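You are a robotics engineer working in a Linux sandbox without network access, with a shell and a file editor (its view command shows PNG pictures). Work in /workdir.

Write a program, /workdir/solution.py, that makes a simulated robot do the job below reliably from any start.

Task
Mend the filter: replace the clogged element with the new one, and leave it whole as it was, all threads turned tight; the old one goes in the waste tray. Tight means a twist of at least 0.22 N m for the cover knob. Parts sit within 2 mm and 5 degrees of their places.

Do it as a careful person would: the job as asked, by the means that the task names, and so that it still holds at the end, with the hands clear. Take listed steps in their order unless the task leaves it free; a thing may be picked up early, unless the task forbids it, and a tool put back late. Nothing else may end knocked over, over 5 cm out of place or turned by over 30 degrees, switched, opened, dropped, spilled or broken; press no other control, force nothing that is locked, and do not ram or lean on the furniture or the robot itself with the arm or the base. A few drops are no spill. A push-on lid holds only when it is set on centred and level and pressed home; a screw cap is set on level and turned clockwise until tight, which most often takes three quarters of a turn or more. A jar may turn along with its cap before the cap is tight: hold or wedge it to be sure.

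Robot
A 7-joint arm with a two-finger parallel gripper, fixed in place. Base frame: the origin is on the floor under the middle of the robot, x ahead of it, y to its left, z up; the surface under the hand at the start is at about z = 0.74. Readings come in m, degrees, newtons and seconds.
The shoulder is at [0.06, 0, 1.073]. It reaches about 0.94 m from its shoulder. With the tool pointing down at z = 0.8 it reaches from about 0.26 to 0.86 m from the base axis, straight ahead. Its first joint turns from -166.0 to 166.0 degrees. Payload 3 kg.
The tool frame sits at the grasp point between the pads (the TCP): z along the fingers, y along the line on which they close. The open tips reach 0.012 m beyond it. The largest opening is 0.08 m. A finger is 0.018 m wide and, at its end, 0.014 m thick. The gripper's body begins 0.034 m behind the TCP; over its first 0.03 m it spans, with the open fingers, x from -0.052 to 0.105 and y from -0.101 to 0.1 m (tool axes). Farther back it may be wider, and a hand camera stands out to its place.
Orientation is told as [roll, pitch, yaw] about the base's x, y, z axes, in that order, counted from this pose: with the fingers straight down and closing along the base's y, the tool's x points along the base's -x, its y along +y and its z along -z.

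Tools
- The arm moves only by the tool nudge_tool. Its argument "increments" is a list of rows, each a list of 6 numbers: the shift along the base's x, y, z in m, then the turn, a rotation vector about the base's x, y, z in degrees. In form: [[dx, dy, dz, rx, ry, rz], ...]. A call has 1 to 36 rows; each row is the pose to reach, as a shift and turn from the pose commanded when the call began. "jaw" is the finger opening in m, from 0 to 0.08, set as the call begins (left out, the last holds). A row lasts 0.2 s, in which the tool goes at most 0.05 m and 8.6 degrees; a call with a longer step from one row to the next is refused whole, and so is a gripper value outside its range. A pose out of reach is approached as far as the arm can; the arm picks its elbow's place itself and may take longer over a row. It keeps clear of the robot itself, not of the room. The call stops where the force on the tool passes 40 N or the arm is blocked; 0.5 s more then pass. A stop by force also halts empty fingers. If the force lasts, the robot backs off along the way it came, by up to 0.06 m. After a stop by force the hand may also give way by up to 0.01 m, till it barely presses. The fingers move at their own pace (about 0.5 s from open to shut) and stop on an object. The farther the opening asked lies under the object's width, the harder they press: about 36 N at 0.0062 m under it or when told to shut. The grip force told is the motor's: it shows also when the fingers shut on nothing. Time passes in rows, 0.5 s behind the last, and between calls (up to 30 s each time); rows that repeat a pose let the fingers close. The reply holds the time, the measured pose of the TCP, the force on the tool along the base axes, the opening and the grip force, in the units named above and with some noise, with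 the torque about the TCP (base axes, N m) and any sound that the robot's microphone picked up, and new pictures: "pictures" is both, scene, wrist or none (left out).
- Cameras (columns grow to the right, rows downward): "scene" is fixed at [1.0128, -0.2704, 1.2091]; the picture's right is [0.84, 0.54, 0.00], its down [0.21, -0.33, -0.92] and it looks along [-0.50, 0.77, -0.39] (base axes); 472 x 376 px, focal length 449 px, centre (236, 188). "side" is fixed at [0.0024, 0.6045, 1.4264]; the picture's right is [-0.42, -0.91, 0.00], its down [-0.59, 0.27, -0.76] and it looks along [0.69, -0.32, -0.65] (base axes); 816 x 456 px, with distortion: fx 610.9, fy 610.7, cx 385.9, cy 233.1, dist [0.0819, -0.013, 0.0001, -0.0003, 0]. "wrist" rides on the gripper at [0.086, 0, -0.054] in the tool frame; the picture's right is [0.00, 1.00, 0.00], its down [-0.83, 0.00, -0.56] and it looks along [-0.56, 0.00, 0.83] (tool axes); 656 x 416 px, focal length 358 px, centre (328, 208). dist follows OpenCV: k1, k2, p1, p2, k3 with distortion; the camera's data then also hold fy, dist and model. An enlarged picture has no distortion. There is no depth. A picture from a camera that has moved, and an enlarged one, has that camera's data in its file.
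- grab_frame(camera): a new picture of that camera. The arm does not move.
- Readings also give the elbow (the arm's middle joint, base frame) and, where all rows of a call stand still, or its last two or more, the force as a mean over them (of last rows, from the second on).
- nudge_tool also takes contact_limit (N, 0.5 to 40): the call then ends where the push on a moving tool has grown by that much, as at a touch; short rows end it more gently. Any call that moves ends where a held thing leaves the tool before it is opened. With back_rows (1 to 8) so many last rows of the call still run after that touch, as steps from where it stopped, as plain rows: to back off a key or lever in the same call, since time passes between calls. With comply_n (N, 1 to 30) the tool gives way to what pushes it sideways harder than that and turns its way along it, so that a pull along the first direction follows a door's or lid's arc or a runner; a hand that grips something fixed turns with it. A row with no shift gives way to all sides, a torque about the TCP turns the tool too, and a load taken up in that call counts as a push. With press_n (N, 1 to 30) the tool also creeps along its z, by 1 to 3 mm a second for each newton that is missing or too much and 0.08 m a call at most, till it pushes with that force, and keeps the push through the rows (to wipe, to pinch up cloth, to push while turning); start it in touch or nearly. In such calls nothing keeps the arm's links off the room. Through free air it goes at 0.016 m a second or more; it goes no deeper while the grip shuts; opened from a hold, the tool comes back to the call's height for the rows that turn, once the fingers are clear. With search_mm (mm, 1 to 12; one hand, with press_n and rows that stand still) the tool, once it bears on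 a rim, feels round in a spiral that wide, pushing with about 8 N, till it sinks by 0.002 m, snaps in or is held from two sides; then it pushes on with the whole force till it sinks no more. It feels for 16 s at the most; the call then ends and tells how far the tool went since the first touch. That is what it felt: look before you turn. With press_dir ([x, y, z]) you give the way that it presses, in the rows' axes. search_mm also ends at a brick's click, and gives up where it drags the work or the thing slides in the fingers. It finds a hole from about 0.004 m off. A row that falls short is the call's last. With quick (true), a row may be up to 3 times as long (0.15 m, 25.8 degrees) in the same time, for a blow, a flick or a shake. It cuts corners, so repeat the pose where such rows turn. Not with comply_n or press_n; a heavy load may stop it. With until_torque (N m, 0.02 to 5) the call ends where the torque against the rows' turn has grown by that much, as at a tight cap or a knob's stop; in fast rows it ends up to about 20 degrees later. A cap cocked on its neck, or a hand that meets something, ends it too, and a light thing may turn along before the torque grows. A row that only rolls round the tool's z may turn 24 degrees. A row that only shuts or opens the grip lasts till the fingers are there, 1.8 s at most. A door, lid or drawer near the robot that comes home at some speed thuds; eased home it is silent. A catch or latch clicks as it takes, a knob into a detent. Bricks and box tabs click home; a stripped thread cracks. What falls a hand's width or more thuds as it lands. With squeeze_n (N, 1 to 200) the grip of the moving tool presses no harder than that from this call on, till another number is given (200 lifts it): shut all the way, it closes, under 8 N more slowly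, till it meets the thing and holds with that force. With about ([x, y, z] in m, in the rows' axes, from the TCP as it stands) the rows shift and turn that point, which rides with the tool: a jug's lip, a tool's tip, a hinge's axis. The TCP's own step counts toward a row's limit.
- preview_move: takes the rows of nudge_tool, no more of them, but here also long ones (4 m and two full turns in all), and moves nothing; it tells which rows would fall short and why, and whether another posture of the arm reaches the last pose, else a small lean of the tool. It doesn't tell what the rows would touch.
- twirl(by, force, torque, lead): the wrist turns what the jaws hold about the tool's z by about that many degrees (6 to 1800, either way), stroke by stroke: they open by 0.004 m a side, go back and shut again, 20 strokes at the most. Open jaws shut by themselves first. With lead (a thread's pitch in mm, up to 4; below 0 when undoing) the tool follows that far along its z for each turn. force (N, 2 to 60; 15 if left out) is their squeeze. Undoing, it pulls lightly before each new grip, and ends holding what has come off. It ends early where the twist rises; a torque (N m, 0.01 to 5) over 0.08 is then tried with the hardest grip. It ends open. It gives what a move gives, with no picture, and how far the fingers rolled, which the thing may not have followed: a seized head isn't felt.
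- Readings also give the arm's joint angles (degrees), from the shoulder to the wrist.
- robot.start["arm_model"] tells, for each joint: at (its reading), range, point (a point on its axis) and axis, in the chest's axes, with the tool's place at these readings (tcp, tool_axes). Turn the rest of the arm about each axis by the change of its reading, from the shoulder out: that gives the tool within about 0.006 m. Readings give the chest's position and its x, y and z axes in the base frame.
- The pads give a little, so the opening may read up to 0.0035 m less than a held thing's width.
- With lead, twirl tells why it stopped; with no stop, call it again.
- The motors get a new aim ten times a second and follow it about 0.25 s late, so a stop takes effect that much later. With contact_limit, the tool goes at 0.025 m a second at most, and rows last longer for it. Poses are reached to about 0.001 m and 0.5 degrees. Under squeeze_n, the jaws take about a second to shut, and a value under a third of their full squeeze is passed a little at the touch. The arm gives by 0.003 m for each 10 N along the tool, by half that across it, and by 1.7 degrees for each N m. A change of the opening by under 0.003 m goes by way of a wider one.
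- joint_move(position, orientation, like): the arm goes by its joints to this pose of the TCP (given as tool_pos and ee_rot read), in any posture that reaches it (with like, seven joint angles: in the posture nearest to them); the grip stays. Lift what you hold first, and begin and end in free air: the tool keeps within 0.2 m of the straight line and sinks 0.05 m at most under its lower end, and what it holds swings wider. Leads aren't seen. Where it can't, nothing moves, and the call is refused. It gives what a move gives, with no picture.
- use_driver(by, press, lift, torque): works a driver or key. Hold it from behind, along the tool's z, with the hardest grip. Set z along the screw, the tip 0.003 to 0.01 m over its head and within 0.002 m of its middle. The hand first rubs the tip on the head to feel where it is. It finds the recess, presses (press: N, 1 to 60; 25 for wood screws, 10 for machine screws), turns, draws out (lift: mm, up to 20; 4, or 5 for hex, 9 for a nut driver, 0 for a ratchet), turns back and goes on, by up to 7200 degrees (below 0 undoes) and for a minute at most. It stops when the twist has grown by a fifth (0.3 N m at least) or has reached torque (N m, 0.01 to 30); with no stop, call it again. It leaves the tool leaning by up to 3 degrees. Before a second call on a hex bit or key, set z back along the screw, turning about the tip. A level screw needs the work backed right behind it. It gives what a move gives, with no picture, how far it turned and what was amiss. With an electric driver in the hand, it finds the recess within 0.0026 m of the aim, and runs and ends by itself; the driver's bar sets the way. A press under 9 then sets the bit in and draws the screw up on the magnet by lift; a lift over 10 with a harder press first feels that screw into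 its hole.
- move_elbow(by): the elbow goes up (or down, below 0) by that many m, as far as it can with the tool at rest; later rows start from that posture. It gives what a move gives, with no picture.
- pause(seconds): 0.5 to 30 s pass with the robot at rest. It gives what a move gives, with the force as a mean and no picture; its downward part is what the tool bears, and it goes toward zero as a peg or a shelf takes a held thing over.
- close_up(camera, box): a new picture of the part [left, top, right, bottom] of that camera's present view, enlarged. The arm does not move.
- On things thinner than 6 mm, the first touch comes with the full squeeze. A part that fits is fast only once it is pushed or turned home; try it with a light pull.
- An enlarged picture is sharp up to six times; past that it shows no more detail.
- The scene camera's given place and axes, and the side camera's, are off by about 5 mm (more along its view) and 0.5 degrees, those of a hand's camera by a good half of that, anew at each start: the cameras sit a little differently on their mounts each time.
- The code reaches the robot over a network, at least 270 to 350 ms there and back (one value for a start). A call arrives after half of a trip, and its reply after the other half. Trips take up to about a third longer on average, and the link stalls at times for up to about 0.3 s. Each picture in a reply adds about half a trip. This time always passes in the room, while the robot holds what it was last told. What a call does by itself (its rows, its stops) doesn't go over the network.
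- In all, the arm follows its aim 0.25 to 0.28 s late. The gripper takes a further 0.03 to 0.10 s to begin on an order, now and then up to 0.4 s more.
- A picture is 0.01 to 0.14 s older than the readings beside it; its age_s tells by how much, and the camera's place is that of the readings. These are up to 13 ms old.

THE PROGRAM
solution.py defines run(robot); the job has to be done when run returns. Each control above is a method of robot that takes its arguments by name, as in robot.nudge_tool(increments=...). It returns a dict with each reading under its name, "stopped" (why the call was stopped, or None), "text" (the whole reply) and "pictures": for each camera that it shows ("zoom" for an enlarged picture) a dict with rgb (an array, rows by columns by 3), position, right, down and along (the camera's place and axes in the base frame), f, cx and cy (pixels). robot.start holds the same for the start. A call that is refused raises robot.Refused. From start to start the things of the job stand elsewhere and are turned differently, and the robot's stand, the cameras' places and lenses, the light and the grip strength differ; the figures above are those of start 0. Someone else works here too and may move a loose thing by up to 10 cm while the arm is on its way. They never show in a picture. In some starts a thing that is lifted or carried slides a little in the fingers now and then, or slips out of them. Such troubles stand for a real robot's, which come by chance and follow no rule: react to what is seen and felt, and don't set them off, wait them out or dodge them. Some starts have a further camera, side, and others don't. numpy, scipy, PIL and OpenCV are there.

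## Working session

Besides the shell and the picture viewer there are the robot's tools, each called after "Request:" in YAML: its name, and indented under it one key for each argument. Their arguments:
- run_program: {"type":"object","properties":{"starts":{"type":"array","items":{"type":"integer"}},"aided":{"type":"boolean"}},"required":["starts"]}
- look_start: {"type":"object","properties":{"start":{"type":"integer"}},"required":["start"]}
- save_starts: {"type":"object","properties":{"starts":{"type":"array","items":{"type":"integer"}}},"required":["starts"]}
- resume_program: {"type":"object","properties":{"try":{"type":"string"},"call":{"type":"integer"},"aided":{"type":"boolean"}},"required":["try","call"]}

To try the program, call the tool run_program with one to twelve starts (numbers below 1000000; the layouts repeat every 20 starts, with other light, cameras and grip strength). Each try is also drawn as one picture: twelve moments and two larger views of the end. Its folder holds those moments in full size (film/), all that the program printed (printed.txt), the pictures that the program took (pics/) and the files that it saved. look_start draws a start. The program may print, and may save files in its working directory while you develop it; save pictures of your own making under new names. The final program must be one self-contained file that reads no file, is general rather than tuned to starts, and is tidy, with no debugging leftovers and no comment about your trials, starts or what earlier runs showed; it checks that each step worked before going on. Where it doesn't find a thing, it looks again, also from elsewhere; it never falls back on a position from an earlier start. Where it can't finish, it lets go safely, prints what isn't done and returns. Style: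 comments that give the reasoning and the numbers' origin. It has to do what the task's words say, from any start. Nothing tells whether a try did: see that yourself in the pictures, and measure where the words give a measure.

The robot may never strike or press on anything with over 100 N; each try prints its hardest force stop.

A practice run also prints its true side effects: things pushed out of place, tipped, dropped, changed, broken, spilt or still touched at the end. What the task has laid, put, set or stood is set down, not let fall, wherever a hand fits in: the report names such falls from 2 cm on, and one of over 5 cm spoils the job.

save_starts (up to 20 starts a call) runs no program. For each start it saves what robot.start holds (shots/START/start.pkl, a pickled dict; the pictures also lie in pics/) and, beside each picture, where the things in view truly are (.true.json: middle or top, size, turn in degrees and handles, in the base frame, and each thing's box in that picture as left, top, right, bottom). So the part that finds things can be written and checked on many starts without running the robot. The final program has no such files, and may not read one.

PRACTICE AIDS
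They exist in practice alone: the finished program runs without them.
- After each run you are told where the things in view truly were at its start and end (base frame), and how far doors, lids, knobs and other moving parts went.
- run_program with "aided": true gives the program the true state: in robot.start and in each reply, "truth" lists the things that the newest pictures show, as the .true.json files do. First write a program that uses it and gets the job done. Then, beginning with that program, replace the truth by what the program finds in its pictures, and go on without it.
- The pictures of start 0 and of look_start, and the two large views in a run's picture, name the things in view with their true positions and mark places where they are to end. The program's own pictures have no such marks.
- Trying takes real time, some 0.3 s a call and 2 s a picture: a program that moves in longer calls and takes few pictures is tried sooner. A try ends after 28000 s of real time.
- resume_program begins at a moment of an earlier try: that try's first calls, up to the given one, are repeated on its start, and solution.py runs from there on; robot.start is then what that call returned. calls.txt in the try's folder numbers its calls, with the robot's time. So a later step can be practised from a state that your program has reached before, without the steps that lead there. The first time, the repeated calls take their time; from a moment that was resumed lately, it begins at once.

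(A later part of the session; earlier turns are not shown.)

```bash
cd /workdir; wc -l src/*.py dev/*.py; cat src/a_head.py src/b_parts.py src/d_hand.py
```

```text
   89 src/a_head.py
  101 src/b_parts.py
  336 src/c_vision.py
  164 src/d_hand.py
  579 src/e_job.py
  105 dev/collect3.py
   51 dev/debug.py
    6 dev/dump.py
   28 dev/fake.py
   25 dev/geo.py
   26 dev/hough.py
   65 dev/lib0.py
   10 dev/mont.py
   12 dev/nv.py
    6 dev/sub.py
   21 dev/t1.py
    8 dev/t10.py
   15 dev/t11.py
    8 dev/t2.py
   11 dev/t3.py
   27 dev/t4.py
   41 dev/t5.py
   51 dev/t6.py
   20 dev/t7.py
   10 dev/t8.py
   18 dev/t9.py
   46 dev/torque.py
   14 dev/truth.py
   15 dev/vis0.py
 1908 total
"""Replace the clogged element of a coolant filter.

The leaflet gives the build: element over the centre stud, cover over the
element, knob screwed onto the stud.  So: undo the knob, put knob and cover
aside, stand the old element in the tray, and build up again with the new one.

All four loose parts are bodies of revolution, so one edge model finds them on
the bench, on the stud and between the fingers.  Every part is looked at again
just before the fingers shut and just before it is fitted, because it may have
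been moved or may have slid.  A dropped part is searched for, and stood up
again if it lies.  Lengths are in m, forces in N, angles in degrees.
"""
import math
from collections import namedtuple
from functools import cached_property

import cv2
import numpy as np
from scipy.ndimage import map_coordinates, maximum_filter1d
from scipy.optimize import least_squares
from scipy.spatial.transform import Rotation

MM = 0.001
UP = np.array([0.0, 0.0, 1.0])

# The middle of a part and the direction from its foot to its top.
Pose = namedtuple("Pose", "mid axis")


class Dropped(Exception):
    """The part has left the fingers."""


class Stuck(Exception):
    """The job can't go on."""


def unit(v):
    return v / np.maximum(np.linalg.norm(v, axis=-1, keepdims=True), 1e-9)


def heading(yaw):
    return np.array([math.cos(math.radians(yaw)), math.sin(math.radians(yaw)), 0.0])


def bearing(v):
    return math.degrees(math.atan2(v[1], v[0]))


def wrap(angle):
    return (angle + 180) % 360 - 180


def tilt(axis):
    return math.degrees(math.acos(np.clip(axis[2], -1, 1)))


def lean(axis, yaw):
    """The angle from straight up to an axis, towards the heading yaw."""
    return math.degrees(math.atan2(axis @ heading(yaw), axis[2]))


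def at_height(p, z):
    return np.array([p[0], p[1], z])


def apart(p, q):
    """Level distance between two points."""
    return math.hypot(p[0] - q[0], p[1] - q[1])


def grid(*axes):
    return np.stack(np.meshgrid(*axes, indexing="ij"), -1).reshape(-1, len(axes))


def circle(radius, z, count=24):
    a = np.linspace(0, 2 * np.pi, count, endpoint=False)
    return np.c_[radius * np.cos(a), radius * np.sin(a), z + 0 * a]


def span(half):
    """From -half to half, in steps of 6 mm at most."""
    return np.linspace(-half, half, math.ceil(half / 0.003) + 1)


def level_axes(yaw):
    return np.array([heading(yaw), heading(yaw + 90), UP])


# ---------------------------------------------------------------- the parts
# All sizes were measured in enlarged pictures of the things.

class Part:
    """A body of revolution, given in mm as (radius, height above its foot).

    outer and bore are its profile, rings the circles that show as edges and
    walls (radius, from, to) the cylinders whose sides show as its outline.
    grip_at is the TCP's height over the foot for fitting it, and waist that
    for turning it over.  seat is the foot's height over the bench when it is
    fitted, and entry that at which it first needs to be in line.
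    """

    def __init__(self, name, colour, outer, bore, rings, walls, grip_at, waist, seat, entry):
        self.name, self.colour = name, colour
        self.outer, self.bore = np.array(outer) * MM, np.array(bore) * MM
        self.rings, self.walls = np.array(rings) * MM, np.array(walls) * MM
        self.radius, self.height = self.outer.max(0)
        self.grip_at, self.waist, self.seat, self.entry = np.array([grip_at, waist, seat, entry]) * MM
        self.reversible = outer[0][0] == outer[-1][0]

    def edges(self, out, above, spacing):
        """Edge points and their tangents, as an eye at (out, 0, above) sees
        them.  The origin is the part's middle, z its axis."""
        points = [circle(r, z, max(12, int(2 * np.pi * r / spacing))) for r, z in self.rings]
        tangents = [unit(np.cross(UP, ring)) for ring in points]
        for r, low, high in self.walls[self.walls[:, 0] < out]:
            z = np.arange(low + spacing / 2, high, spacing)
            for a in (math.acos(r / out), -math.acos(r / out)):
                points.append(np.c_[r * math.cos(a) + 0 * z, r * math.sin(a) + 0 * z, z])
                tangents.append(np.tile(UP, (len(z), 1)))
        points, tangents = np.vstack(points), np.vstack(tangents)
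        # A point is hidden if its line of sight runs through the material.
        sight = unit([out, 0, above + self.height / 2] - points)
        probe = points[:, None] + sight[:, None] * np.geomspace(1.5 * MM, 0.07, 40)[:, None]
        r, z = np.hypot(probe[..., 0], probe[..., 1]), probe[..., 2]
        solid = ((r < np.interp(z, *self.outer.T[::-1], left=0, right=0) - 0.1 * MM)
                 & (r > np.interp(z, *self.bore.T[::-1]) + 0.1 * MM))
        seen = ~solid.any(1)
        return points[seen] - UP * self.height / 2, tangents[seen]

    def surface(self, pose):
        heights = np.linspace(0, self.height, 7)
        points = np.vstack([circle(np.interp(z, *self.outer.T[::-1]), z - self.height / 2) for z in heights])
        return pose.mid + points @ facing_eye(*pose, np.zeros(3))[0]

    def extent(self, axis, way=-UP):
        """How far the part reaches from its middle in a direction."""
        c = (axis @ way)[..., None]
        r, z = self.outer.T
        return (r * np.sqrt(np.maximum(1 - c * c, 0)) + (z - self.height / 2) * c).max(-1)

    def distance(self, pose, points):
        """From the cylinder round the part to the nearest of the points."""
        along = (points - pose.mid) @ pose.axis
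        across = np.linalg.norm(np.cross(points - pose.mid, pose.axis), axis=1)
        return np.maximum(across - self.radius, abs(along) - self.height / 2).min(initial=1)

    def bottom(self, pose):
        return pose.mid[2] - self.extent(pose.axis)

    def standing(self, xy, z):
        return Pose(at_height(xy, z + self.height / 2), UP)


def element(name, colour):
    return Part(name, colour,
                outer=[(18.6, 0), (20, 1.4), (20, 44.6), (18.6, 46)],
                bore=[(11.5, 0), (10, 1.5), (10, 44.5), (11.5, 46)],
                rings=[(18.6, 0), (20, 1.4), (20, 4.5), (20, 41.5), (20, 44.6), (18.6, 46),
                       (10, 1.5), (10, 44.5)],
                walls=[(20, 1, 45)], grip_at=44, waist=23, seat=14, entry=38)


OLD, NEW = element("clogged element", "dark"), element("new element", "pleated")
COVER = Part("cover", "metal",
             outer=[(29.5, 0), (30, 0.5), (30, 38), (28, 40), (14, 40.01), (14, 47), (13, 48)],
             bore=[(27.7, 0), (27.7, 36), (4.5, 36.01), (4.5, 47), (5.5, 48)],
             rings=[(30, 0.7), (27.7, 0.3), (30, 32), (30, 35), (30, 38), (28, 40),
                    (14, 40), (14, 47), (4.5, 47)],
             walls=[(30, 0.5, 38), (14, 40, 47)], grip_at=34, waist=24, seat=30, entry=60)
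KNOB = Part("knob", "red",
            outer=[(9, 0), (10, 1), (10, 10), (17, 10.01), (18.2, 11.4), (18.2, 28.6), (17, 30)],
            bore=[(5.3, 0), (4.3, 1), (4.3, 29), (5.3, 30)],
            rings=[(10, 1), (4.3, 1), (18.2, 11.4), (18.2, 28.6), (17.1, 30), (4.3, 29)],
            walls=[(10, 1, 10), (18.3, 11.4, 28.6)], grip_at=22, waist=21, seat=78, entry=94)

BENCH = 0.74            # as the task gives it; measured again from the filter
STUD_TOP, WELL_RIM = 0.094, 0.038       # over the bench
THREAD_START = 0.087    # over the bench: where the loose knob's foot rests
THREAD_LEAD = 1.25      # mm a turn, as for any M8 thread
TRAY_FLOOR, TRAY_RIM, TRAY_HALF = 0.004, 0.03, np.array([0.075, 0.06])
LEAFLET_DEPTH, LEAFLET_HEIGHT = 0.19, 0.265

# The fixed base as the hand has to avoid it, in axes ahead, left, up: plate,
# pipes, head and stud.
BASE = np.vstack([grid(span(0.05), span(0.068), [0.008]), grid(span(0.012), span(0.09), [0.035]),
                  circle(0.035, 0.03, 40), circle(0.027, WELL_RIM, 30)])
STUD = grid([0], [0], np.linspace(0.04, STUD_TOP, 10))


# ----------------------------------------------------------------- the hand

PALM = 0.034            # the gripper's body begins this far behind the TCP
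LOWEST = 0.017          # TCP over the bench that keeps leaning fingertips clear
LEANS = (-33, 55)       # beyond these pitches the body meets the bench first
SQUEEZE = 30            # the most that every gripper gives
TOUCH = 4               # well over the noise of the force reading


def orientation(yaw, pitch):
    """From fingers down: pitch lifts the camera, which then looks along yaw."""
    return Rotation.from_euler("yz", np.stack([pitch, yaw], -1), degrees=True)


def tool_axes(turn):
    return turn.apply(np.diag([-1.0, 1.0, -1.0]))


def finger_boxes(opening):
    """(lowest, highest) corners in tool axes: the tips, then their shanks."""
    return [np.sort([[-x, side * (opening / 2 + inner), back], [x, side * (opening / 2 + outer), front]], 0)
            for x, inner, outer, back, front in ((0.009, 0, 0.015, -0.012, 0.012),
                                                 (0.011, 0.003, 0.027, -PALM, -0.008))
            for side in (1, -1)]


def clearance(place, turn, opening, points):
    """The hand's distance from the nearest of the points, negative inside."""
    palm = [[-0.035, -0.101, -0.25], [0.035, 0.101, -PALM]]
    camera = [[-0.052, -0.06, -0.25], [0.105, 0.06, -0.04]]
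    boxes = np.array(finger_boxes(opening) + [palm, camera])
    local = ((points - place) @ tool_axes(turn).T)[:, None]
    gaps = np.maximum(boxes[:, 0] - local, local - boxes[:, 1])
    return (np.linalg.norm(np.maximum(gaps, 0), axis=2) + np.minimum(gaps.max(2), 0)).min(initial=1)


class Hand:
    """Moves to absolute poses.  The robot takes steps from the pose that it
    was last told, which it doesn't report, so that aim is tracked here."""

    def __init__(self, robot):
        self.robot, self.reading = robot, robot.start
        self.mount = np.zeros(6)
        self.holding = False
        self.aim, self.aim_turn = self.place, self.turn
        _, self.pitch, self.yaw = self.reading["ee_rot"]

    @property
    def place(self):
        return np.array(self.reading["tool_pos"])

    @property
    def turn(self):
        return Rotation.from_euler("xyz", self.reading["ee_rot"], degrees=True)

    def call(self, control, **arguments):
        """Returns why the call was stopped, or an empty text."""
        self.reading = getattr(self.robot, control)(**arguments)
        stopped = self.reading["stopped"] or ""
        # The joints stick by about 1 mm, so making up the whole error would
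        # hunt; half of it a call settles.  A large error means a stop.
        error = self.place - self.aim
        self.aim = self.aim + error * (1 if stopped or np.linalg.norm(error) > 5 * MM else 0.5)
        if (self.turn * self.aim_turn.inv()).magnitude() > math.radians(0.7):
            self.aim_turn = self.turn
        if (self.turn * orientation(self.yaw, self.pitch).inv()).magnitude() > math.radians(3):
            _, self.pitch, self.yaw = self.reading["ee_rot"]
        # Shut to under 12 mm, the fingers hold nothing, or only the stud.
        if self.holding and (self.reading["width"] < 0.012 or "left the tool" in stopped):
            raise Dropped
        return stopped

    def swing(self, place, yaw):
        """The shortest turn to yaw that keeps the last joint off its stops."""
        low, high = self.robot.start["arm_model"]["range"][6]
        roll = self.reading["joint angles"][6] + wrap(bearing(place) - bearing(self.aim))
        short = wrap(yaw - self.yaw)
        ways = [short] if abs(short) < 10 else [short, short - math.copysign(360, short)]
        return min(ways, key=lambda way: max(low + 25 - (roll - way), roll - way - high + 25, 0))

    def route(self, place, yaw, pitch):
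        """Legs (x, y, z, yaw, pitch) straight to a pose.  A leaning hand that
        swings round winds the wrist up, so it swings upright."""
        end = self.yaw + self.swing(place, yaw)
        upright = [[*self.aim, self.yaw, 0], [*place, end, 0]] if abs(end - self.yaw) > 30 else []
        return [[*self.aim, self.yaw, self.pitch], *upright, [*place, end, pitch]]

    def steps(self, legs, pace, twist):
        """Poses along the legs, no more than pace and twist apart."""
        corners = np.array([[*self.aim, self.yaw, self.pitch], *legs])
        lengths = [max(np.linalg.norm(leg[:3]) / pace, np.linalg.norm(leg[3:]) / twist, 1)
                   for leg in np.diff(corners, axis=0)]
        return np.vstack([np.linspace(a, b, math.ceil(n) + 1)[1:] for a, b, n in zip(corners, corners[1:], lengths)])

    def increments(self, steps):
        turns = (orientation(*steps.T[3:]) * self.aim_turn.inv()).as_rotvec(degrees=True)
        for before, turn in zip(turns, turns[1:]):      # past a half turn, keep the sense
            turn[:] = min(turn, turn - 360 * unit(turn), key=lambda t: np.linalg.norm(t - before))
        return np.c_[steps[:, :3] - self.aim, turns].tolist()

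    def follow(self, legs, pace=0.03, touch=None):
        """Go along the legs, pace a row; False if stopped or out of reach."""
        steps = self.steps(legs, pace, 6.5)
        # 26 rows keep a call's turn under a half turn.
        for some in np.array_split(steps, math.ceil(len(steps) / 26)):
            rows, (*place, self.yaw, self.pitch) = self.increments(some), some[-1]
            self.aim, self.aim_turn = np.array(place), orientation(self.yaw, self.pitch)
            stopped = self.call("nudge_tool", increments=rows, **({"contact_limit": touch} if touch else {}))
            if stopped or "out of reach" in self.reading["text"]:
                return False
        return True

    def move(self, place, pace, touch=None):
        return self.follow([[*place, self.yaw, self.pitch]], pace, touch)

    def rise(self, z, touch=None):
        return self.aim[2] > z - 2 * MM or self.move(at_height(self.aim, z), 0.015, touch)

    def reaches(self, place, yaw, pitch):
        """Whether the arm gets there from above, with a tenth more lean to spare."""
        legs = self.route(place + 0.06 * UP, yaw, pitch)
        legs += [[*place, legs[-1][3], lean] for lean in (pitch, 1.1 * pitch)]
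        text = self.robot.preview_move(increments=self.increments(self.steps(legs, 0.2, 30)))["text"]
        return "fall short" not in text

    def straighten(self):
        """Long rolls swing the elbow out, which costs the wrist range."""
        if abs(self.reading["joint angles"][2]) > 15:
            self.call("move_elbow", by=0.3)

    def stay(self, rows=3, **arguments):
        return self.call("nudge_tool", increments=[[0.0] * 6] * rows, **arguments)

    def open(self, opening=0.08):
        self.holding = False
        if abs(self.reading["width"] - opening) > 2 * MM:
            self.stay(jaw=opening)

    def shut(self, width):
        """Grip; False if what is between the fingers isn't that wide."""
        self.stay(5, jaw=0, squeeze_n=SQUEEZE)
        # The pads give, so the opening may read up to 3.5 mm under the width.
        self.holding = abs(self.reading["width"] - width) < 4 * MM
        return self.holding

    def twirl(self, **arguments):
        self.holding = False
        stopped = self.call("twirl", **arguments)
        self.aim, self.aim_turn, self.yaw = self.place, self.turn, self.reading["ee_rot"][2]
        return stopped

    def look(self, stud, past_fingers=True):
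        picture = self.robot.grab_frame(camera="wrist")["pictures"]["wrist"]
        fingers = [self.place + grid(*box.T) @ tool_axes(self.turn)
                   for box in finger_boxes(self.reading["width"]) if past_fingers]
        return View(picture, self.mount, fingers, stud)

    def camera_offset(self, distance, yaw, pitch):
        """From a point to the TCP, for the point to show at that distance a
        little over the picture's middle, clear of the fingers and their load."""
        camera, sight = np.array([0.086, 0, -0.054]), np.array([-0.47, 0, 0.88])
        return -(camera + distance * sight) @ tool_axes(orientation(yaw, pitch))
```

```bash
cd /workdir; cat src/e_job.py
```

```text
# ------------------------------------------------------------------ the job

TRIES = 16             # righting a dropped part takes up to three of them
TIGHT = 0.35            # N m: 0.22 is asked for, and the reading is good to 0.05


def opening_for(part):
    return min(0.08, 2 * part.radius + 0.02)


def rest_pitch(part, angle):
    """The hand's pitch for setting down a part that sits in the fingers at
    this angle, and a cost that grows with the handling still to come."""
    rests = {0: 0, 180: 0 if part.reversible else 80, 90: 40, -90: 40}
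    if part is OLD:
        rests = dict.fromkeys(rests, 0)     # it may lie in the tray
    options = []
    for rest, cost in rests.items():
        wanted = wrap(rest - angle)
        pitch = float(np.clip(wanted, *LEANS))
        # The knob topples soonest, at 27 degrees; this allows half of that.
        options.append((cost + 3 * abs(wanted - pitch) + 0.02 * abs(pitch), pitch))
    return min(options)


class Job:
    def __init__(self, robot):
        self.robot, self.hand = robot, Hand(robot)
        self.stud = np.array([0, 0, BENCH])     # its axis, at the bench's level
        self.facing = 0.0
        self.leaflet = self.tray = None
        self.poses = {}         # where each part was last seen
        self.seats = {}         # where each sat in the filter, seen from the grip
        self.grip = None        # the held part, and its pose in the tool's axes
        self.missed = []        # place, yaw and pitch of grips that failed

    @property
    def bench(self):
        return self.stud[2]

    # -- keeping clear

    def on_stud(self, pose):
        return apart(pose.mid, self.stud) < 0.012

    def seated(self, part, pose):
        """A part that isn't home stands 7 mm or more too high, on a rim or on
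        the thread's start; it can't be too low."""
        proud = pose.mid[2] - part.height / 2 - part.seat - self.bench
        return self.on_stud(pose) and min(tilt(pose.axis), 180 - tilt(pose.axis)) < 5 and proud < 3 * MM

    def leaflet_points(self):
        if not self.leaflet:
            return np.zeros((0, 3))
        right, left = self.leaflet
        slope = heading(bearing(left - right) - 90) * LEAFLET_DEPTH + UP * LEAFLET_HEIGHT
        # Its ends may have been out of view, so it is taken half as wide again.
        shares = grid(np.linspace(-0.25, 1.25, 60), np.linspace(0, 1, 40))
        return right + shares @ [left - right, slope]

    def under_leaflet(self, points):
        if not self.leaflet:
            return np.zeros(len(points), bool)
        right, left = self.leaflet
        along, towards, _ = level_axes(bearing(left - right)) @ (points - right).T
        return (towards < 0) & (along > 0) & (along < apart(left, right))

    def obstacles(self, part):
        """Points on everything known, but for this part."""
        clouds = [self.stud + BASE @ level_axes(self.facing), self.leaflet_points()]
        if part not in self.poses or not self.on_stud(self.poses[part]):
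            clouds.append(self.stud + STUD)
        if self.tray:
            middle, yaw = self.tray
            (a, b), z = TRAY_HALF, [TRAY_RIM]
            rim = np.vstack([grid(span(a), [-b, b], z), grid([-a, a], span(b), z)])
            clouds.append(middle + rim @ level_axes(yaw))
        return np.vstack(clouds + [other.surface(pose) for other, pose in self.poses.items() if other is not part])

    def travel(self, place, yaw, pitch=0):
        """Go in an arch to over a place.  A load is kept low, where a fall does
        least harm: it clears everything by 2 cm, twice what it may slide.  The
        empty hand, which may be after a lost part, stays over the whole filter."""
        hand = self.hand
        part = self.grip and self.grip[0]
        points = self.obstacles(part)

        def lowest(step):
            turn = orientation(*step[3:])
            close = points[np.hypot(*(points - step[:3]).T[:2]) < 0.3]
            floor = self.bench if part else max(step[2], self.bench + KNOB.seat + KNOB.height + 0.042)
            for z in floor + np.arange(0, 0.26, 0.005):
                room = [clearance(at_height(step, z), turn, hand.reading["width"], close)]
                if part:
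                    pose = self.carried(at_height(step, z), turn)
                    room += [part.distance(pose, close), part.bottom(pose) - self.bench]
                if min(room) > 0.02:
                    break
            return z

        steps = hand.steps(hand.route(place, yaw, pitch), 0.025, 6)
        # The arm cuts corners, so it goes up a step early and down a step late.
        z = maximum_filter1d([lowest(step) for step in steps], 3) if part else [lowest(step) for step in steps]
        steps[:, 2] = np.minimum(np.maximum.accumulate(z), np.maximum.accumulate(z[::-1])[::-1])
        hand.rise(steps[0, 2])
        return hand.follow(steps)

    # -- looking

    def look_at(self, point, distance, yaw=None, pitch=0):
        yaw = self.facing if yaw is None else yaw
        place = point + self.hand.camera_offset(distance, yaw, pitch)
        radius = math.hypot(*place[:2])
        place[:2] *= np.clip(radius, 0.33, 0.79) / radius       # well inside the reach
        while clearance(place, orientation(yaw, pitch), 0.08, self.leaflet_points()) < 0.025:
            place += 0.01 * (UP - heading(self.facing))
        self.travel(place, yaw, pitch)
        self.hand.straighten()
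        return self.hand.look(self.stud)

    def search_views(self, centre):
        """A wide view of a place, then views round it, then from aside."""
        for ahead, left, swing in ((0, 0, 0), (0, 0.22, 0), (0, -0.22, 0), (-0.18, 0, 0),
                                   (0, 0, 70), (0, 0, -70), (-0.1, 0.35, 0), (-0.1, -0.35, 0)):
            spot = at_height(centre, self.bench) + [ahead, left, 0] @ level_axes(self.facing)
            yield self.look_at(spot, 0.32, self.facing + swing)

    def find_filter(self):
        def rough_places():
            for camera in ("wrist", "scene"):
                yield from filter_spots(View(self.robot.start["pictures"][camera]))
            for self.facing in (0, 40, -40, 80, -80):
                yield from filter_spots(self.look_at(at_height(0.6 * heading(self.facing), BENCH), 0.45))

        for rough in rough_places():
            self.facing = bearing(rough)
            # From this height the hand passes over the leaflet, not yet found.
            survey = self.look_at(rough + 0.04 * UP, 0.38)
            if any(self.measure_filter(survey, spot) for spot in filter_spots(survey)[:1]):
                return
        raise Stuck("the filter wasn't found")

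    def measure_filter(self, survey, stud):
        """Look at it from all sides; that calibrates the hand camera too."""
        def sight(view, spread):     # the knob hides a third of the cover
            poses = {part: near(part, part.standing(stud, stud[2] + part.seat), view, spread, False, least)
                     for part, least in ((KNOB, GOOD), (COVER, 0.8 * GOOD))}
            return [(part, view.own(pose.mid), view) for part, pose in poses.items() if pose]

        sightings = sight(survey, 0.015)
        if not sightings:
            return False
        self.facing = plate_facing(survey, stud)
        self.leaflet = leaflet_foot(survey, stud, self.facing)
        for swing, pitch in ((0, 0), (70, 0), (-70, 0), (0, -35)):
            view = self.look_at(stud + 0.08 * UP, 0.17, self.facing + swing, pitch)
            sightings += sight(view, 0.012)
            mount, stud = calibrate(sightings, stud)
            self.hand.mount = mount
        if len(sightings) < 6:
            self.hand.mount = np.zeros(6)
            return False
        self.stud = stud
        for part in (KNOB, COVER, OLD):
            self.poses[part] = part.standing(stud, self.bench + part.seat)
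        return True

    def find_tray(self):
        start = self.tray[0] if self.tray else self.stud
        for view in self.search_views(start):
            for _ in range(3):      # aim at what shows of it, till all of it does
                box = tray_outline(view, self.bench)
                if box is None:
                    break
                middle = at_height(box[0], self.bench)
                if np.all(abs(box[2] - TRAY_HALF - 0.005) < 0.015):
                    self.tray = middle, box[1]
                    return
                view = self.look_at(middle, 0.3)
        raise Stuck("the waste tray wasn't found")

    def guesses(self, part, view, floor, tilts):
        """Poses that explain one view, the best first."""
        mids, axes = scattered(part, view, floor, tilts)
        free = ~self.under_leaflet(mids) & (np.linalg.norm(mids - self.stud, axis=1) < 0.7)
        starts = rank(part, mids[free], axes[free], view, 3 * MM, 8) if free.any() else []
        # It may also hang on the stud, at any height and askew.
        mids = self.stud + grid([0], [0], np.arange(part.seat, 0.1, 3 * MM) + part.height / 2)
        axes = directions([0, 12, 25, 180])
        starts += rank(part, np.tile(mids, (len(axes), 1)), axes.repeat(len(mids), 0), view, 3 * MM, 2)
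        fits = [refine(part, start, [view], 4 * MM) for start in starts]
        rated = sorted(((quality(part, fit, view), fit) for fit in fits), key=lambda r: -r[0])
        # One view tells the distance to 1 cm; lower still, it is a picture on the leaflet.
        return [fit for score, fit in rated if score > GOOD and part.bottom(fit) > self.bench - 0.015]

    def confirm(self, part, rivals, view):
        """One view leaves the distance open, and which end is which; a second
        one from aside settles both."""
        if not part.reversible:
            rivals = rivals + [Pose(rivals[0].mid, -rivals[0].axis)]
        for swing in (50, -50):
            views = [view, self.look_at(rivals[0].mid, 0.18, bearing(view.axes[2]) + swing)]
            poses = [near(part, guess, views[1], 0.02) for guess in rivals]
            poses = [refine(part, pose, views, 3 * MM) for pose in poses if pose]
            scores = [np.mean([quality(part, pose, v) for v in views]) for pose in poses]
            if max(scores, default=0) > FAIR:
                return poses[np.argmax(scores)]
        return None

    def search(self, part, centre):
        for view in self.search_views(centre):
            # Standing or lying on the bench first, then leaning on something.
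            for floor, tilts in ((0, (0, 90, 180)), (0.012, range(15, 180, 15))):
                tilts = [t for t in tilts if t <= 90 or not part.reversible]
                guesses = self.guesses(part, view, self.bench + floor, tilts)
                while guesses:
                    spot = guesses[0].mid
                    pose = self.confirm(part, [g for g in guesses if apart(g.mid, spot) < 0.04][:3], view)
                    if pose:
                        return pose
                    guesses = [g for g in guesses if apart(g.mid, spot) >= 0.04]
        raise Stuck(f"the {part.name} wasn't found")

    def locate(self, part):
        """Look where the part was last, and search if it isn't there."""
        last = self.poses.get(part)
        least = FAIR if part.reversible else SURE
        pose = last and near(part, last, self.look_at(last.mid, 0.18), 0.01, least=least)
        pose = pose or self.search(part, last.mid if last else self.stud)
        if part.reversible and pose.axis[2] < 0:
            pose = Pose(pose.mid, -pose.axis)
        self.poses[part] = pose
        return pose

    # -- picking up and putting down

    def carried(self, place, turn):
        """The held part's pose with the hand there, by the last look at it."""
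        mid, axis = self.grip[1]
        return Pose(place + mid @ tool_axes(turn), axis @ tool_axes(turn))

    def load(self):
        return self.grip[0], self.carried(self.hand.place, self.hand.turn)

    def note_grip(self, part, pose):
        axes = tool_axes(self.hand.turn)
        self.grip = part, Pose(axes @ (pose.mid - self.hand.place), axes @ pose.axis)

    def check_grip(self):
        """Look at the held part, which may have slid; None if it isn't made out."""
        part, expected = self.load()
        view = self.hand.look(self.stud, past_fingers=False)
        pose = near(part, expected, view, 0.008) or near(part, expected, view, 0.018)
        if pose:
            self.note_grip(part, pose)
        return pose

    def grip_angle(self):
        """The held part's lean when the fingers point straight down."""
        axis = self.grip[1].axis
        angle = math.degrees(math.atan2(-axis[0], -axis[2]))
        return angle if abs(angle) > 2 else 0       # the fit is good to 1 degree

    def release(self):
        part, self.poses[part] = self.load()
        self.grip = None
        self.hand.open(opening_for(part))

    def grip_place(self, part, pose, yaw, pitch):
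        in_line = abs(lean(pose.axis, yaw) - pitch) < 10
        height = part.grip_at if in_line else part.waist
        if part is OLD and not self.on_stud(pose):
            height = min(height, part.height - 0.01)
        place = pose.mid + pose.axis * (height - part.height / 2)
        back = -tool_axes(orientation(yaw, pitch))[2]
        behind = (pose.mid - place) @ back + part.extent(pose.axis, back)
        place = place + back * max(0, behind - PALM + 0.005)
        floor = STUD_TOP - PALM + 0.003 if self.on_stud(pose) else LOWEST
        return at_height(place, max(place[2], self.bench + floor))

    def plan_grip(self, part, pose):
        """(yaw, pitch, opening) that has room and leaves the least to do."""
        off_level = min(tilt(pose.axis), 180 - tilt(pose.axis))
        if self.on_stud(pose) and off_level < 6:
            return self.facing, 0, opening_for(part)
        # The pads have to meet the round side, so the axis lies between them.
        yaws = self.facing + np.arange(0, 360, 15) if off_level < 6 else bearing(pose.axis) + np.array([0, 180])
        points = self.obstacles(part)
        points = points[np.linalg.norm(points - pose.mid, axis=1) < 0.25]
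        plans = []
        for yaw in yaws:
            angle = lean(pose.axis, yaw) if off_level > 6 else 180 * round(tilt(pose.axis) / 180)
            for pitch in {0, -15, 20, 40, *LEANS, np.clip(angle, *LEANS)}:
                place = self.grip_place(part, pose, yaw, pitch)
                cost = rest_pitch(part, angle - pitch)[0] + 0.03 * abs(wrap(yaw - self.facing)) + 0.1 * abs(pitch)
                cost += 10 * (part is not OLD and abs(angle - pitch) > 5)       # needs a second grip
                cost += 20 * sum(apart(place, p) < 0.02 and abs(wrap(yaw - y)) < 20 and abs(pitch - n) < 10
                                 for p, y, n in self.missed)
                for extra, opening in ((0, opening_for(part)), (3, 2 * part.radius + 0.008)):
                    room = clearance(place, orientation(yaw, pitch), opening, points)
                    plans.append((cost + extra + max(0, 8 - room / MM) ** 2, yaw, pitch, opening))
        for _, yaw, pitch, opening in sorted(plans)[:60]:
            if self.hand.reaches(self.grip_place(part, pose, yaw, pitch), yaw, pitch):
                return yaw, pitch, opening
        raise Stuck(f"the {part.name} is out of reach")

    def grasp(self, part, pose):
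        """Shut the fingers on a part, if it is still there when they come."""
        hand = self.hand
        yaw, pitch, opening = self.plan_grip(part, pose)
        hand.open(opening)
        place = self.grip_place(part, pose, yaw, pitch)
        self.missed.append((place, yaw, pitch))     # till it has worked
        self.travel(place, yaw, pitch)
        if not all(hand.move(place + above * UP, pace=0.005, touch=TOUCH) for above in (0.03, 0.012, 0)):
            if hand.place[2] > place[2] + 4 * MM:
                return False
        pose = near(part, pose, hand.look(self.stud, past_fingers=False), 0.008)
        if not pose:
            return False
        place = self.grip_place(part, pose, yaw, pitch)
        if np.linalg.norm(place - hand.place) > 1.5 * MM:
            hand.move(place, pace=0.002, touch=TOUCH)
        if not hand.shut(2 * part.radius):
            hand.open(opening)
            return False
        self.missed.pop()
        self.note_grip(part, pose)
        self.poses[part] = self.check_grip() or pose
        return True

    def unscrew(self):
        """A call makes about 2.5 turns, and the thread has about 6."""
        self.grip = None
        for _ in range(7):
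            if "come off" in self.hand.twirl(by=-1800, force=SQUEEZE, lead=-THREAD_LEAD):
                if not self.hand.shut(2 * KNOB.radius):
                    return False
                self.note_grip(KNOB, Pose(self.hand.place - UP * (KNOB.grip_at - KNOB.height / 2), UP))
                return True
        raise Stuck("the knob doesn't come off")

    def pick_up(self, part, pose):
        hand = self.hand
        if not self.grasp(part, pose):
            return False
        self.seats.setdefault(part, self.poses[part].mid)
        if part is KNOB and self.on_stud(pose) and not self.unscrew():
            return False
        del self.poses[part]
        lift = self.bench + STUD_TOP - part.bottom(self.load()[1]) if self.on_stud(pose) else 0
        # The heaviest part weighs about 1 N; at 12 N something holds it.
        if not hand.rise(hand.place[2] + lift + 0.015, touch=12):
            self.release()
            return False
        self.check_grip()
        return True

    def well_held(self):
        """In line with the fingers, and at least 5 mm of it between them."""
        part, (mid, _) = self.grip
        height = part.height / 2 + mid[2]
        return abs(self.grip_angle()) < 8 and part.grip_at - 6 * MM < height < part.grip_at + 0.011

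    def take(self, part, pose):
        """Pick a part up so that it can be fitted.  Otherwise it is stood in
        the open, nearer to upright, for the next try."""
        if not self.pick_up(part, pose):
            return False
        if self.well_held():
            return True
        self.park()
        return False

    def set_down(self, spot, yaw, pitch):
        """Lower the held part onto a level place; False if it met something else."""
        hand = self.hand
        self.travel(spot - self.carried(0, orientation(yaw, pitch)).mid, yaw, pitch)
        for above, pace in ((0.015, 0.005), (-0.005, 0.002), (-0.005, 0.002)):
            self.check_grip()
            part, pose = self.load()
            gap = part.bottom(pose) - spot[2]
            if not hand.move(hand.aim - UP * (gap - above), pace=pace, touch=TOUCH):
                # The fingertips may land first, with the part just over the
                # ground; if it isn't between them any more, it has slid down.
                pose = self.check_grip()
                if not pose or part.bottom(pose) - spot[2] < 6 * MM:
                    self.release()
                    return True
                return False
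        return False

    def park(self):
        """Put the held part on free bench near the filter.  If it can't be
        stood upright yet, leave room for the leaning grip that comes next."""
        part = self.grip[0]
        pitch = rest_pitch(part, self.grip_angle())[1]
        angle = wrap(self.grip_angle() + pitch)
        upright = abs(angle) < 45 or part is OLD or part.reversible and abs(angle) > 135
        points = self.obstacles(part)

        def grips(spot, yaw):
            """The hand's poses at that spot; the next grip leans to the part's top."""
            place = spot + part.waist * UP
            return [(place, yaw, pitch)] + ([] if upright else [(place, yaw + 180 * (angle < 0), LEANS[1])])

        plans = []
        # The bench goes on for some 0.3 m before the filter.
        for ahead, left in grid(np.arange(-0.2, 0, 0.03), np.arange(-0.32, 0.33, 0.04)):
            spot = self.stud + [ahead, left, 0] @ level_axes(self.facing)
            close = points[np.linalg.norm(points - spot, axis=1) < 0.25]
            gap = np.hypot(*(close - spot).T[:2]).min(initial=1) - part.radius
            if gap < 0.02 or self.in_tray(spot, 0):
                continue
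            for yaw in self.facing + np.arange(-135, 181, 45):
                room = min(clearance(p, orientation(y, n), 0.08, close) for p, y, n in grips(spot, yaw))
                cost = (100 * apart(spot, self.stud) + 0.04 * abs(self.hand.swing(spot, yaw))
                        + max(0, 25 - room / MM) + max(0, 50 - gap / MM))
                plans.append((cost, spot, yaw))
        tried = []
        for _, spot, yaw in sorted(plans, key=lambda plan: plan[0])[:100]:
            if all(apart(spot, t) > 0.06 for t in tried) and all(self.hand.reaches(*g) for g in grips(spot, yaw)):
                if self.set_down(spot, yaw, pitch):
                    return
                tried.append(spot)
        raise Stuck(f"there is no room to put the {part.name} down")

    def in_tray(self, point, margin):
        middle, yaw = self.tray
        return bool(np.all(abs(level_axes(yaw) @ (point - middle))[:2] < TRAY_HALF - margin))

    # -- the steps; each is one try, and tells whether it worked

    def prepare(self):
        self.hand.open()
        self.find_filter()
        self.locate(NEW)
        self.find_tray()
        return True

    def put_aside(self, part):
        if not self.pick_up(part, self.locate(part)):
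            return False
        self.park()
        pose = self.locate(part)
        return not self.on_stud(pose) and tilt(pose.axis) < 10

    def discard(self):
        self.find_tray()
        if not self.pick_up(OLD, self.locate(OLD)):
            return False
        self.seats[NEW] = self.seats[OLD]
        for _ in range(3):
            middle, _ = self.tray
            # Its near half, if the middle is at the end of the reach.
            inward = np.clip(math.hypot(*middle[:2]) - 0.8, 0, 0.025)
            spot = middle - inward * heading(bearing(middle)) + UP * TRAY_FLOOR
            yaw, pitch = bearing(middle), rest_pitch(OLD, self.grip_angle())[1]
            # Leaning out gains reach; the element rights itself from up to 39 degrees.
            leans = (p for p in pitch - np.arange(0, 21, 5) if self.hand.reaches(spot + UP * OLD.height, yaw, p))
            pitch = next(leans, None)
            if pitch is not None and self.set_down(spot, yaw, pitch):
                return self.in_waste()
            self.find_tray()
        self.park()
        return False

    def in_waste(self):
        self.find_tray()
        return self.in_tray(self.locate(OLD).mid, 0.01)

    def lower_onto_stud(self, part):
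        """Bring the held part down in line with where it, or its like, sat."""
        hand = self.hand

        def place_for(foot):
            mid = at_height(self.seats[part], self.seats[part][2] + foot - part.seat)
            return mid - self.carried(0, orientation(self.facing, pitch)).mid

        def home():
            return hand.place[2] < max(place_for(rest)[2], lowest) + 2 * MM

        pitch = -self.grip_angle()
        rest = THREAD_START if part is KNOB else part.seat
        lowest = self.bench + STUD_TOP - PALM + 2 * MM      # the palm stays off the stud
        self.travel(place_for(STUD_TOP), self.facing, pitch)
        # Short steps down, since each one takes out half of the arm's error.
        for above in (0.015, 0.01, 0.006, 0.003):
            if above in (0.015, 0.006):
                self.check_grip()
            if not hand.move(place_for(part.entry + above), pace=0.004, touch=TOUCH):
                return False
        # Caught on a chamfer, it goes on if the hand pushes and gives way to
        # the side; caught on the rim, the hand has to feel for the hole.
        for aid in (None, dict(press_n=8, comply_n=2), dict(press_n=10, search_mm=4)):
            if aid and not home():
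                hand.stay(**aid)
            if not home():
                hand.move(at_height(hand.aim, max(place_for(rest - 3 * MM)[2], lowest)), pace=0.002, touch=TOUCH)
        self.check_grip()
        return home()

    def fit(self, part):
        pose = self.locate(part)
        if self.fitted(part, pose):
            return True
        if not self.take(part, pose):
            return False
        for _ in range(3):
            if self.lower_onto_stud(part):
                self.release()
                return self.fitted(part, self.locate(part))
        self.park()
        return False

    def fitted(self, part, pose):
        if part is KNOB:
            return self.on_stud(pose) and tilt(pose.axis) < 8 and part.bottom(pose) < self.bench + STUD_TOP - 3 * MM
        return self.seated(part, pose)

    def tighten(self):
        """Run the knob down.  A twist that comes with the knob still high is a
        crossed thread or a part askew, so the knob then comes off again."""
        if not self.fit(KNOB) or not self.grasp(KNOB, self.poses[KNOB]):
            return False
        self.hand.stay(press_n=4)
        self.grip = None
        twisted = any("torque asked for" in self.hand.twirl(by=1800, force=20, lead=THREAD_LEAD, torque=TIGHT)
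                      for _ in range(5))
        self.hand.open()
        if self.seated(KNOB, self.locate(KNOB)):
            return twisted
        if self.put_aside(KNOB):
            self.persist(self.fit, COVER)
        return False

    def check_waste(self):
        return self.in_waste() or self.discard()

    def persist(self, step, *arguments):
        for _ in range(TRIES):
            try:
                if step(*arguments):
                    return
            except Dropped:
                part, pose = self.load()
                print(f"The {part.name} slipped out of the fingers; looking for it.")
                self.release()
                self.poses[part] = self.search(part, pose.mid)
        raise Stuck(f"it didn't work in {TRIES} tries")

    def withdraw(self):
        """Put down what is held, and take the hand clear."""
        try:
            if self.grip:
                self.park()
        except (Dropped, Stuck):
            self.hand.move(at_height(self.hand.aim, self.bench + LOWEST), pace=0.003, touch=TOUCH)
        self.hand.open()
        self.hand.rise(self.bench + 0.25)


def run(robot):
    job = Job(robot)
    steps = [("find the filter, the new element and the tray", job.prepare),
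             ("undo the knob", job.put_aside, KNOB),
             ("take the cover off", job.put_aside, COVER),
             ("put the clogged element in the tray", job.discard),
             ("fit the new element", job.fit, NEW),
             ("fit the cover", job.fit, COVER),
             ("screw the knob on tight", job.tighten),
             ("see that the clogged element is still in the tray", job.check_waste)]
    try:
        while steps:
            job.persist(*steps[0][1:])
            print(f"Done: {steps.pop(0)[0]}.")
    except (Stuck, robot.Refused) as trouble:
        print(f"Stopped, as {trouble}. Not done: {'; '.join(step[0] for step in steps)}.")
    job.withdraw()
```

```bash
cd /workdir; cat dev/torque.py dev/debug.py dev/sub.py dev/mk.sh
```

```text
def run(robot):
    hand = Hand(robot)
    out = open('log.txt', 'w')
    def P(*a): print(*a, file=out, flush=True)
    def knob():
        for cam in ('scene', 'wrist'):
            t = [t for t in robot.grab_frame(camera=cam)['truth'] if 'knob' in t['name']]
            if t: return t[0]
    t = knob(); c = np.array(t['centre']); y0 = t['yaw']; facing = y0 + 90
    def past(): return round(wrap(y0 - knob()['yaw']))
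    def tz(n):
        z = []
        for _ in range(n):
            hand.call('pause', seconds=0.5); z.append(hand.reading['ft_torque'][2])
        return round(float(np.mean(z)), 2)
    def roll(by, step):
        n = math.ceil(abs(by) / step)
        hand.yaw += by; hand.aim_turn = orientation(hand.yaw, 0)
        s = hand.call('nudge_tool', increments=[[0, 0, 0, 0, 0, by * (i + 1) / n] for i in range(n)])
        return s[:50], [l for l in hand.reading['text'].split('\n') if 'hear' in l]
    def at(yaw):
        hand.open(0.056)
        hand.follow([[*(c + UP * 0.006), hand.yaw + wrap(yaw - hand.yaw), 0]], 0.01)
        hand.follow([[*(c + UP * 0.006), hand.yaw, 0]], 0.01)
    hand.follow(hand.route(c + UP * 0.1, facing, 0)); at(facing)
    hand.shut(0.0364); hand.holding = False; roll(70, 8); at(facing)
    P('twirl', hand.twirl(by=1800, force=20, lead=THREAD_LEAD, torque=0.35), past())
    v = int(round(t['centre'][0] * 1e3 + t['centre'][1] * 1e3 + robot.start['pictures']['wrist']['f']))
    res = []
    for step in (8, 8, 8, 12, 12, 12, 16, 16, 16):
        at(facing + 45)
        hand.stay(5, jaw=0, squeeze_n=36); f = hand.reading['gripper_force']
        r = roll(-96, step)
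        res.append((step, 'STOP' if r[0] else '', past(), *r[1]))
    P(f, res)
    at(facing + 45); hand.stay(5, jaw=0, squeeze_n=36)
    scan = []
    for k in range(45):
        roll(-2, 2); z = []
        while len(z) < 40 and (not z or np.mean(z) > 0.24 - 0.28 / math.sqrt(len(z))):
            hand.call('pause', seconds=0.5); z.append(hand.reading['ft_torque'][2])
        scan.append((len(z), round(float(np.mean(z)), 2)))
        if len(z) == 40 and np.mean(z) >= 0.24: break
    P(scan, round(np.std(z), 2), past())
    hand.open(); hand.rise(1.0)


# ======================= development logging only
import pickle as _pk, sys as _sys, time as _time
_log=open('log.txt','w'); _st=dict(n=0,truth={},job=None)
_names={KNOB:'cover knob',COVER:'filter cover',NEW:'new element',OLD:'clogged element'}
def _L(*a): print(*a,file=_log,flush=True)
def _r(v,k=1000,d=1): return np.round(np.array(v,float)*k,d).tolist()
def _P(p): return None if p is None else '%s tilt %.1f@%d'%(_r(p.mid),tilt(p.axis),bearing(p.axis))
class _Robot:
    def __init__(s,r): s.r=r; s.start=r.start; s.Refused=r.Refused; s.n=0
    def __getattr__(s,name):
        def f(**k):
            r=getattr(s.r,name)(**k); s.n+=1
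            for t in r.get('truth',[]): _st['truth'][t['name']]=t
            _st['clock']=r.get('clock',0) or 0
            if _st['clock']>_CAP: raise RuntimeError('cap')
            if name not in('grab_frame','preview_move'):
                kk={a:b for a,b in k.items() if a!='increments'}
                ex=[l for l in r['text'].split('\n') if l.startswith(('out of','fingers rolled','sound','heard','felt','search','press'))or 'hear' in l or 'sound' in l]
                _L('   #%d'%s.n,name[:5],len(k.get('increments',[])),kk or '',r['clock'],_r(r['tool_pos']),r['ee_rot'],'F',r['wrist_force'],'w',r['width'],(r['stopped'] or '')[:60],ex or '',[round(a) for a in r['joint angles']] if abs(r['ee_rot'][1])>5 or name!='nudge_tool' else '')
            elif name=='preview_move' and 'short' in r['text']: _L('   #%d preview short'%s.n,r['text'][:260].replace('\n',' '))
            return r
        return f
def _wrapf(name):
    g=globals()[name]
    def f(part,pose,view,spread,*a,**k):
        r=g(part,pose,view,spread,*a,**k); t=_st['truth'].get(_names[part])
        _st['n']+=1
        q=quality(part,r,view) if r else 0
        if _SAVE or q<0.65: _pk.dump(dict(part=part.name,pose=tuple(pose),pic=view.picture,mount=_st['job'].hand.mount,hidden=view.hidden,stud=view.stud,spread=spread,res=r and tuple(r),truth=t),open('n_%03d.pkl'%_st['n'],'wb'))
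        _L('  near',_st['n'],part.name,_P(r),'q %.2f'%q,'moved',r and _r(r.mid-pose.mid),('err %s tilt %s'%(_r(r.mid-t['centre']),t['tilt']) if r and t else ''))
        return r
    globals()[name]=f
_SAVE=False; _CAP=1500; _t0=_time.time()
_wrapf('near')
def _wrapm(name,show=lambda j,r:r):
    g=getattr(Job,name)
    def f(self,*a,**k):
        _st['job']=self
        _L('>',name,*[x.name if isinstance(x,Part) else _P(x) if isinstance(x,Pose) else _r(x) if isinstance(x,np.ndarray) else round(x,1) if isinstance(x,float) else '' for x in a],'#%d'%self.robot.n,'wall %d'%(_time.time()-_t0))
        r=g(self,*a,**k); _L('<',name,show(self,r)); return r
    setattr(Job,name,f)
for _n in 'put_aside discard fit tighten grasp unscrew set_down lower_onto_stud plan_grip check_waste take'.split(): _wrapm(_n)
for _n in 'search confirm'.split(): _wrapm(_n,lambda j,r:_P(r))
_wrapm('guesses',lambda j,r:[_P(p) for p in r[:3]])
_wrapm('find_tray',lambda j,r:j.tray)
_wrapm('measure_filter',lambda j,r:(r,_r(j.stud),_r(j.hand.mount[:3]),_r(j.hand.mount[3:],57.3,2),round(j.facing,1),j.leaflet and _r(j.leaflet,d=0)))
_run=run
def run(robot):
    _run(_Robot(robot))
def sub(f,a,b):
    f={'a':'a_head','b':'b_parts','c':'c_vision','d':'d_hand','e':'e_job'}.get(f,f); f=f'/workdir/src/{f}.py' if '/' not in f else f
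    s=open(f).read(); assert s.count(a)>=1,(f,a); open(f,'w').write(s.replace(a,b))
def between(f,a,b,new):
    f={'a':'a_head','b':'b_parts','c':'c_vision','d':'d_hand','e':'e_job'}.get(f,f); f=f'/workdir/src/{f}.py' if '/' not in f else f
    s=open(f).read(); i=s.index(a); j=s.index(b,i+1) if b else len(s); open(f,'w').write(s[:i]+new+s[j:])
#!/bin/bash
# mk.sh [extra files]: build solution.py
cd /workdir; cat src/*.py "$@" > solution.py; python3 -m py_compile solution.py && wc -l solution.py
```

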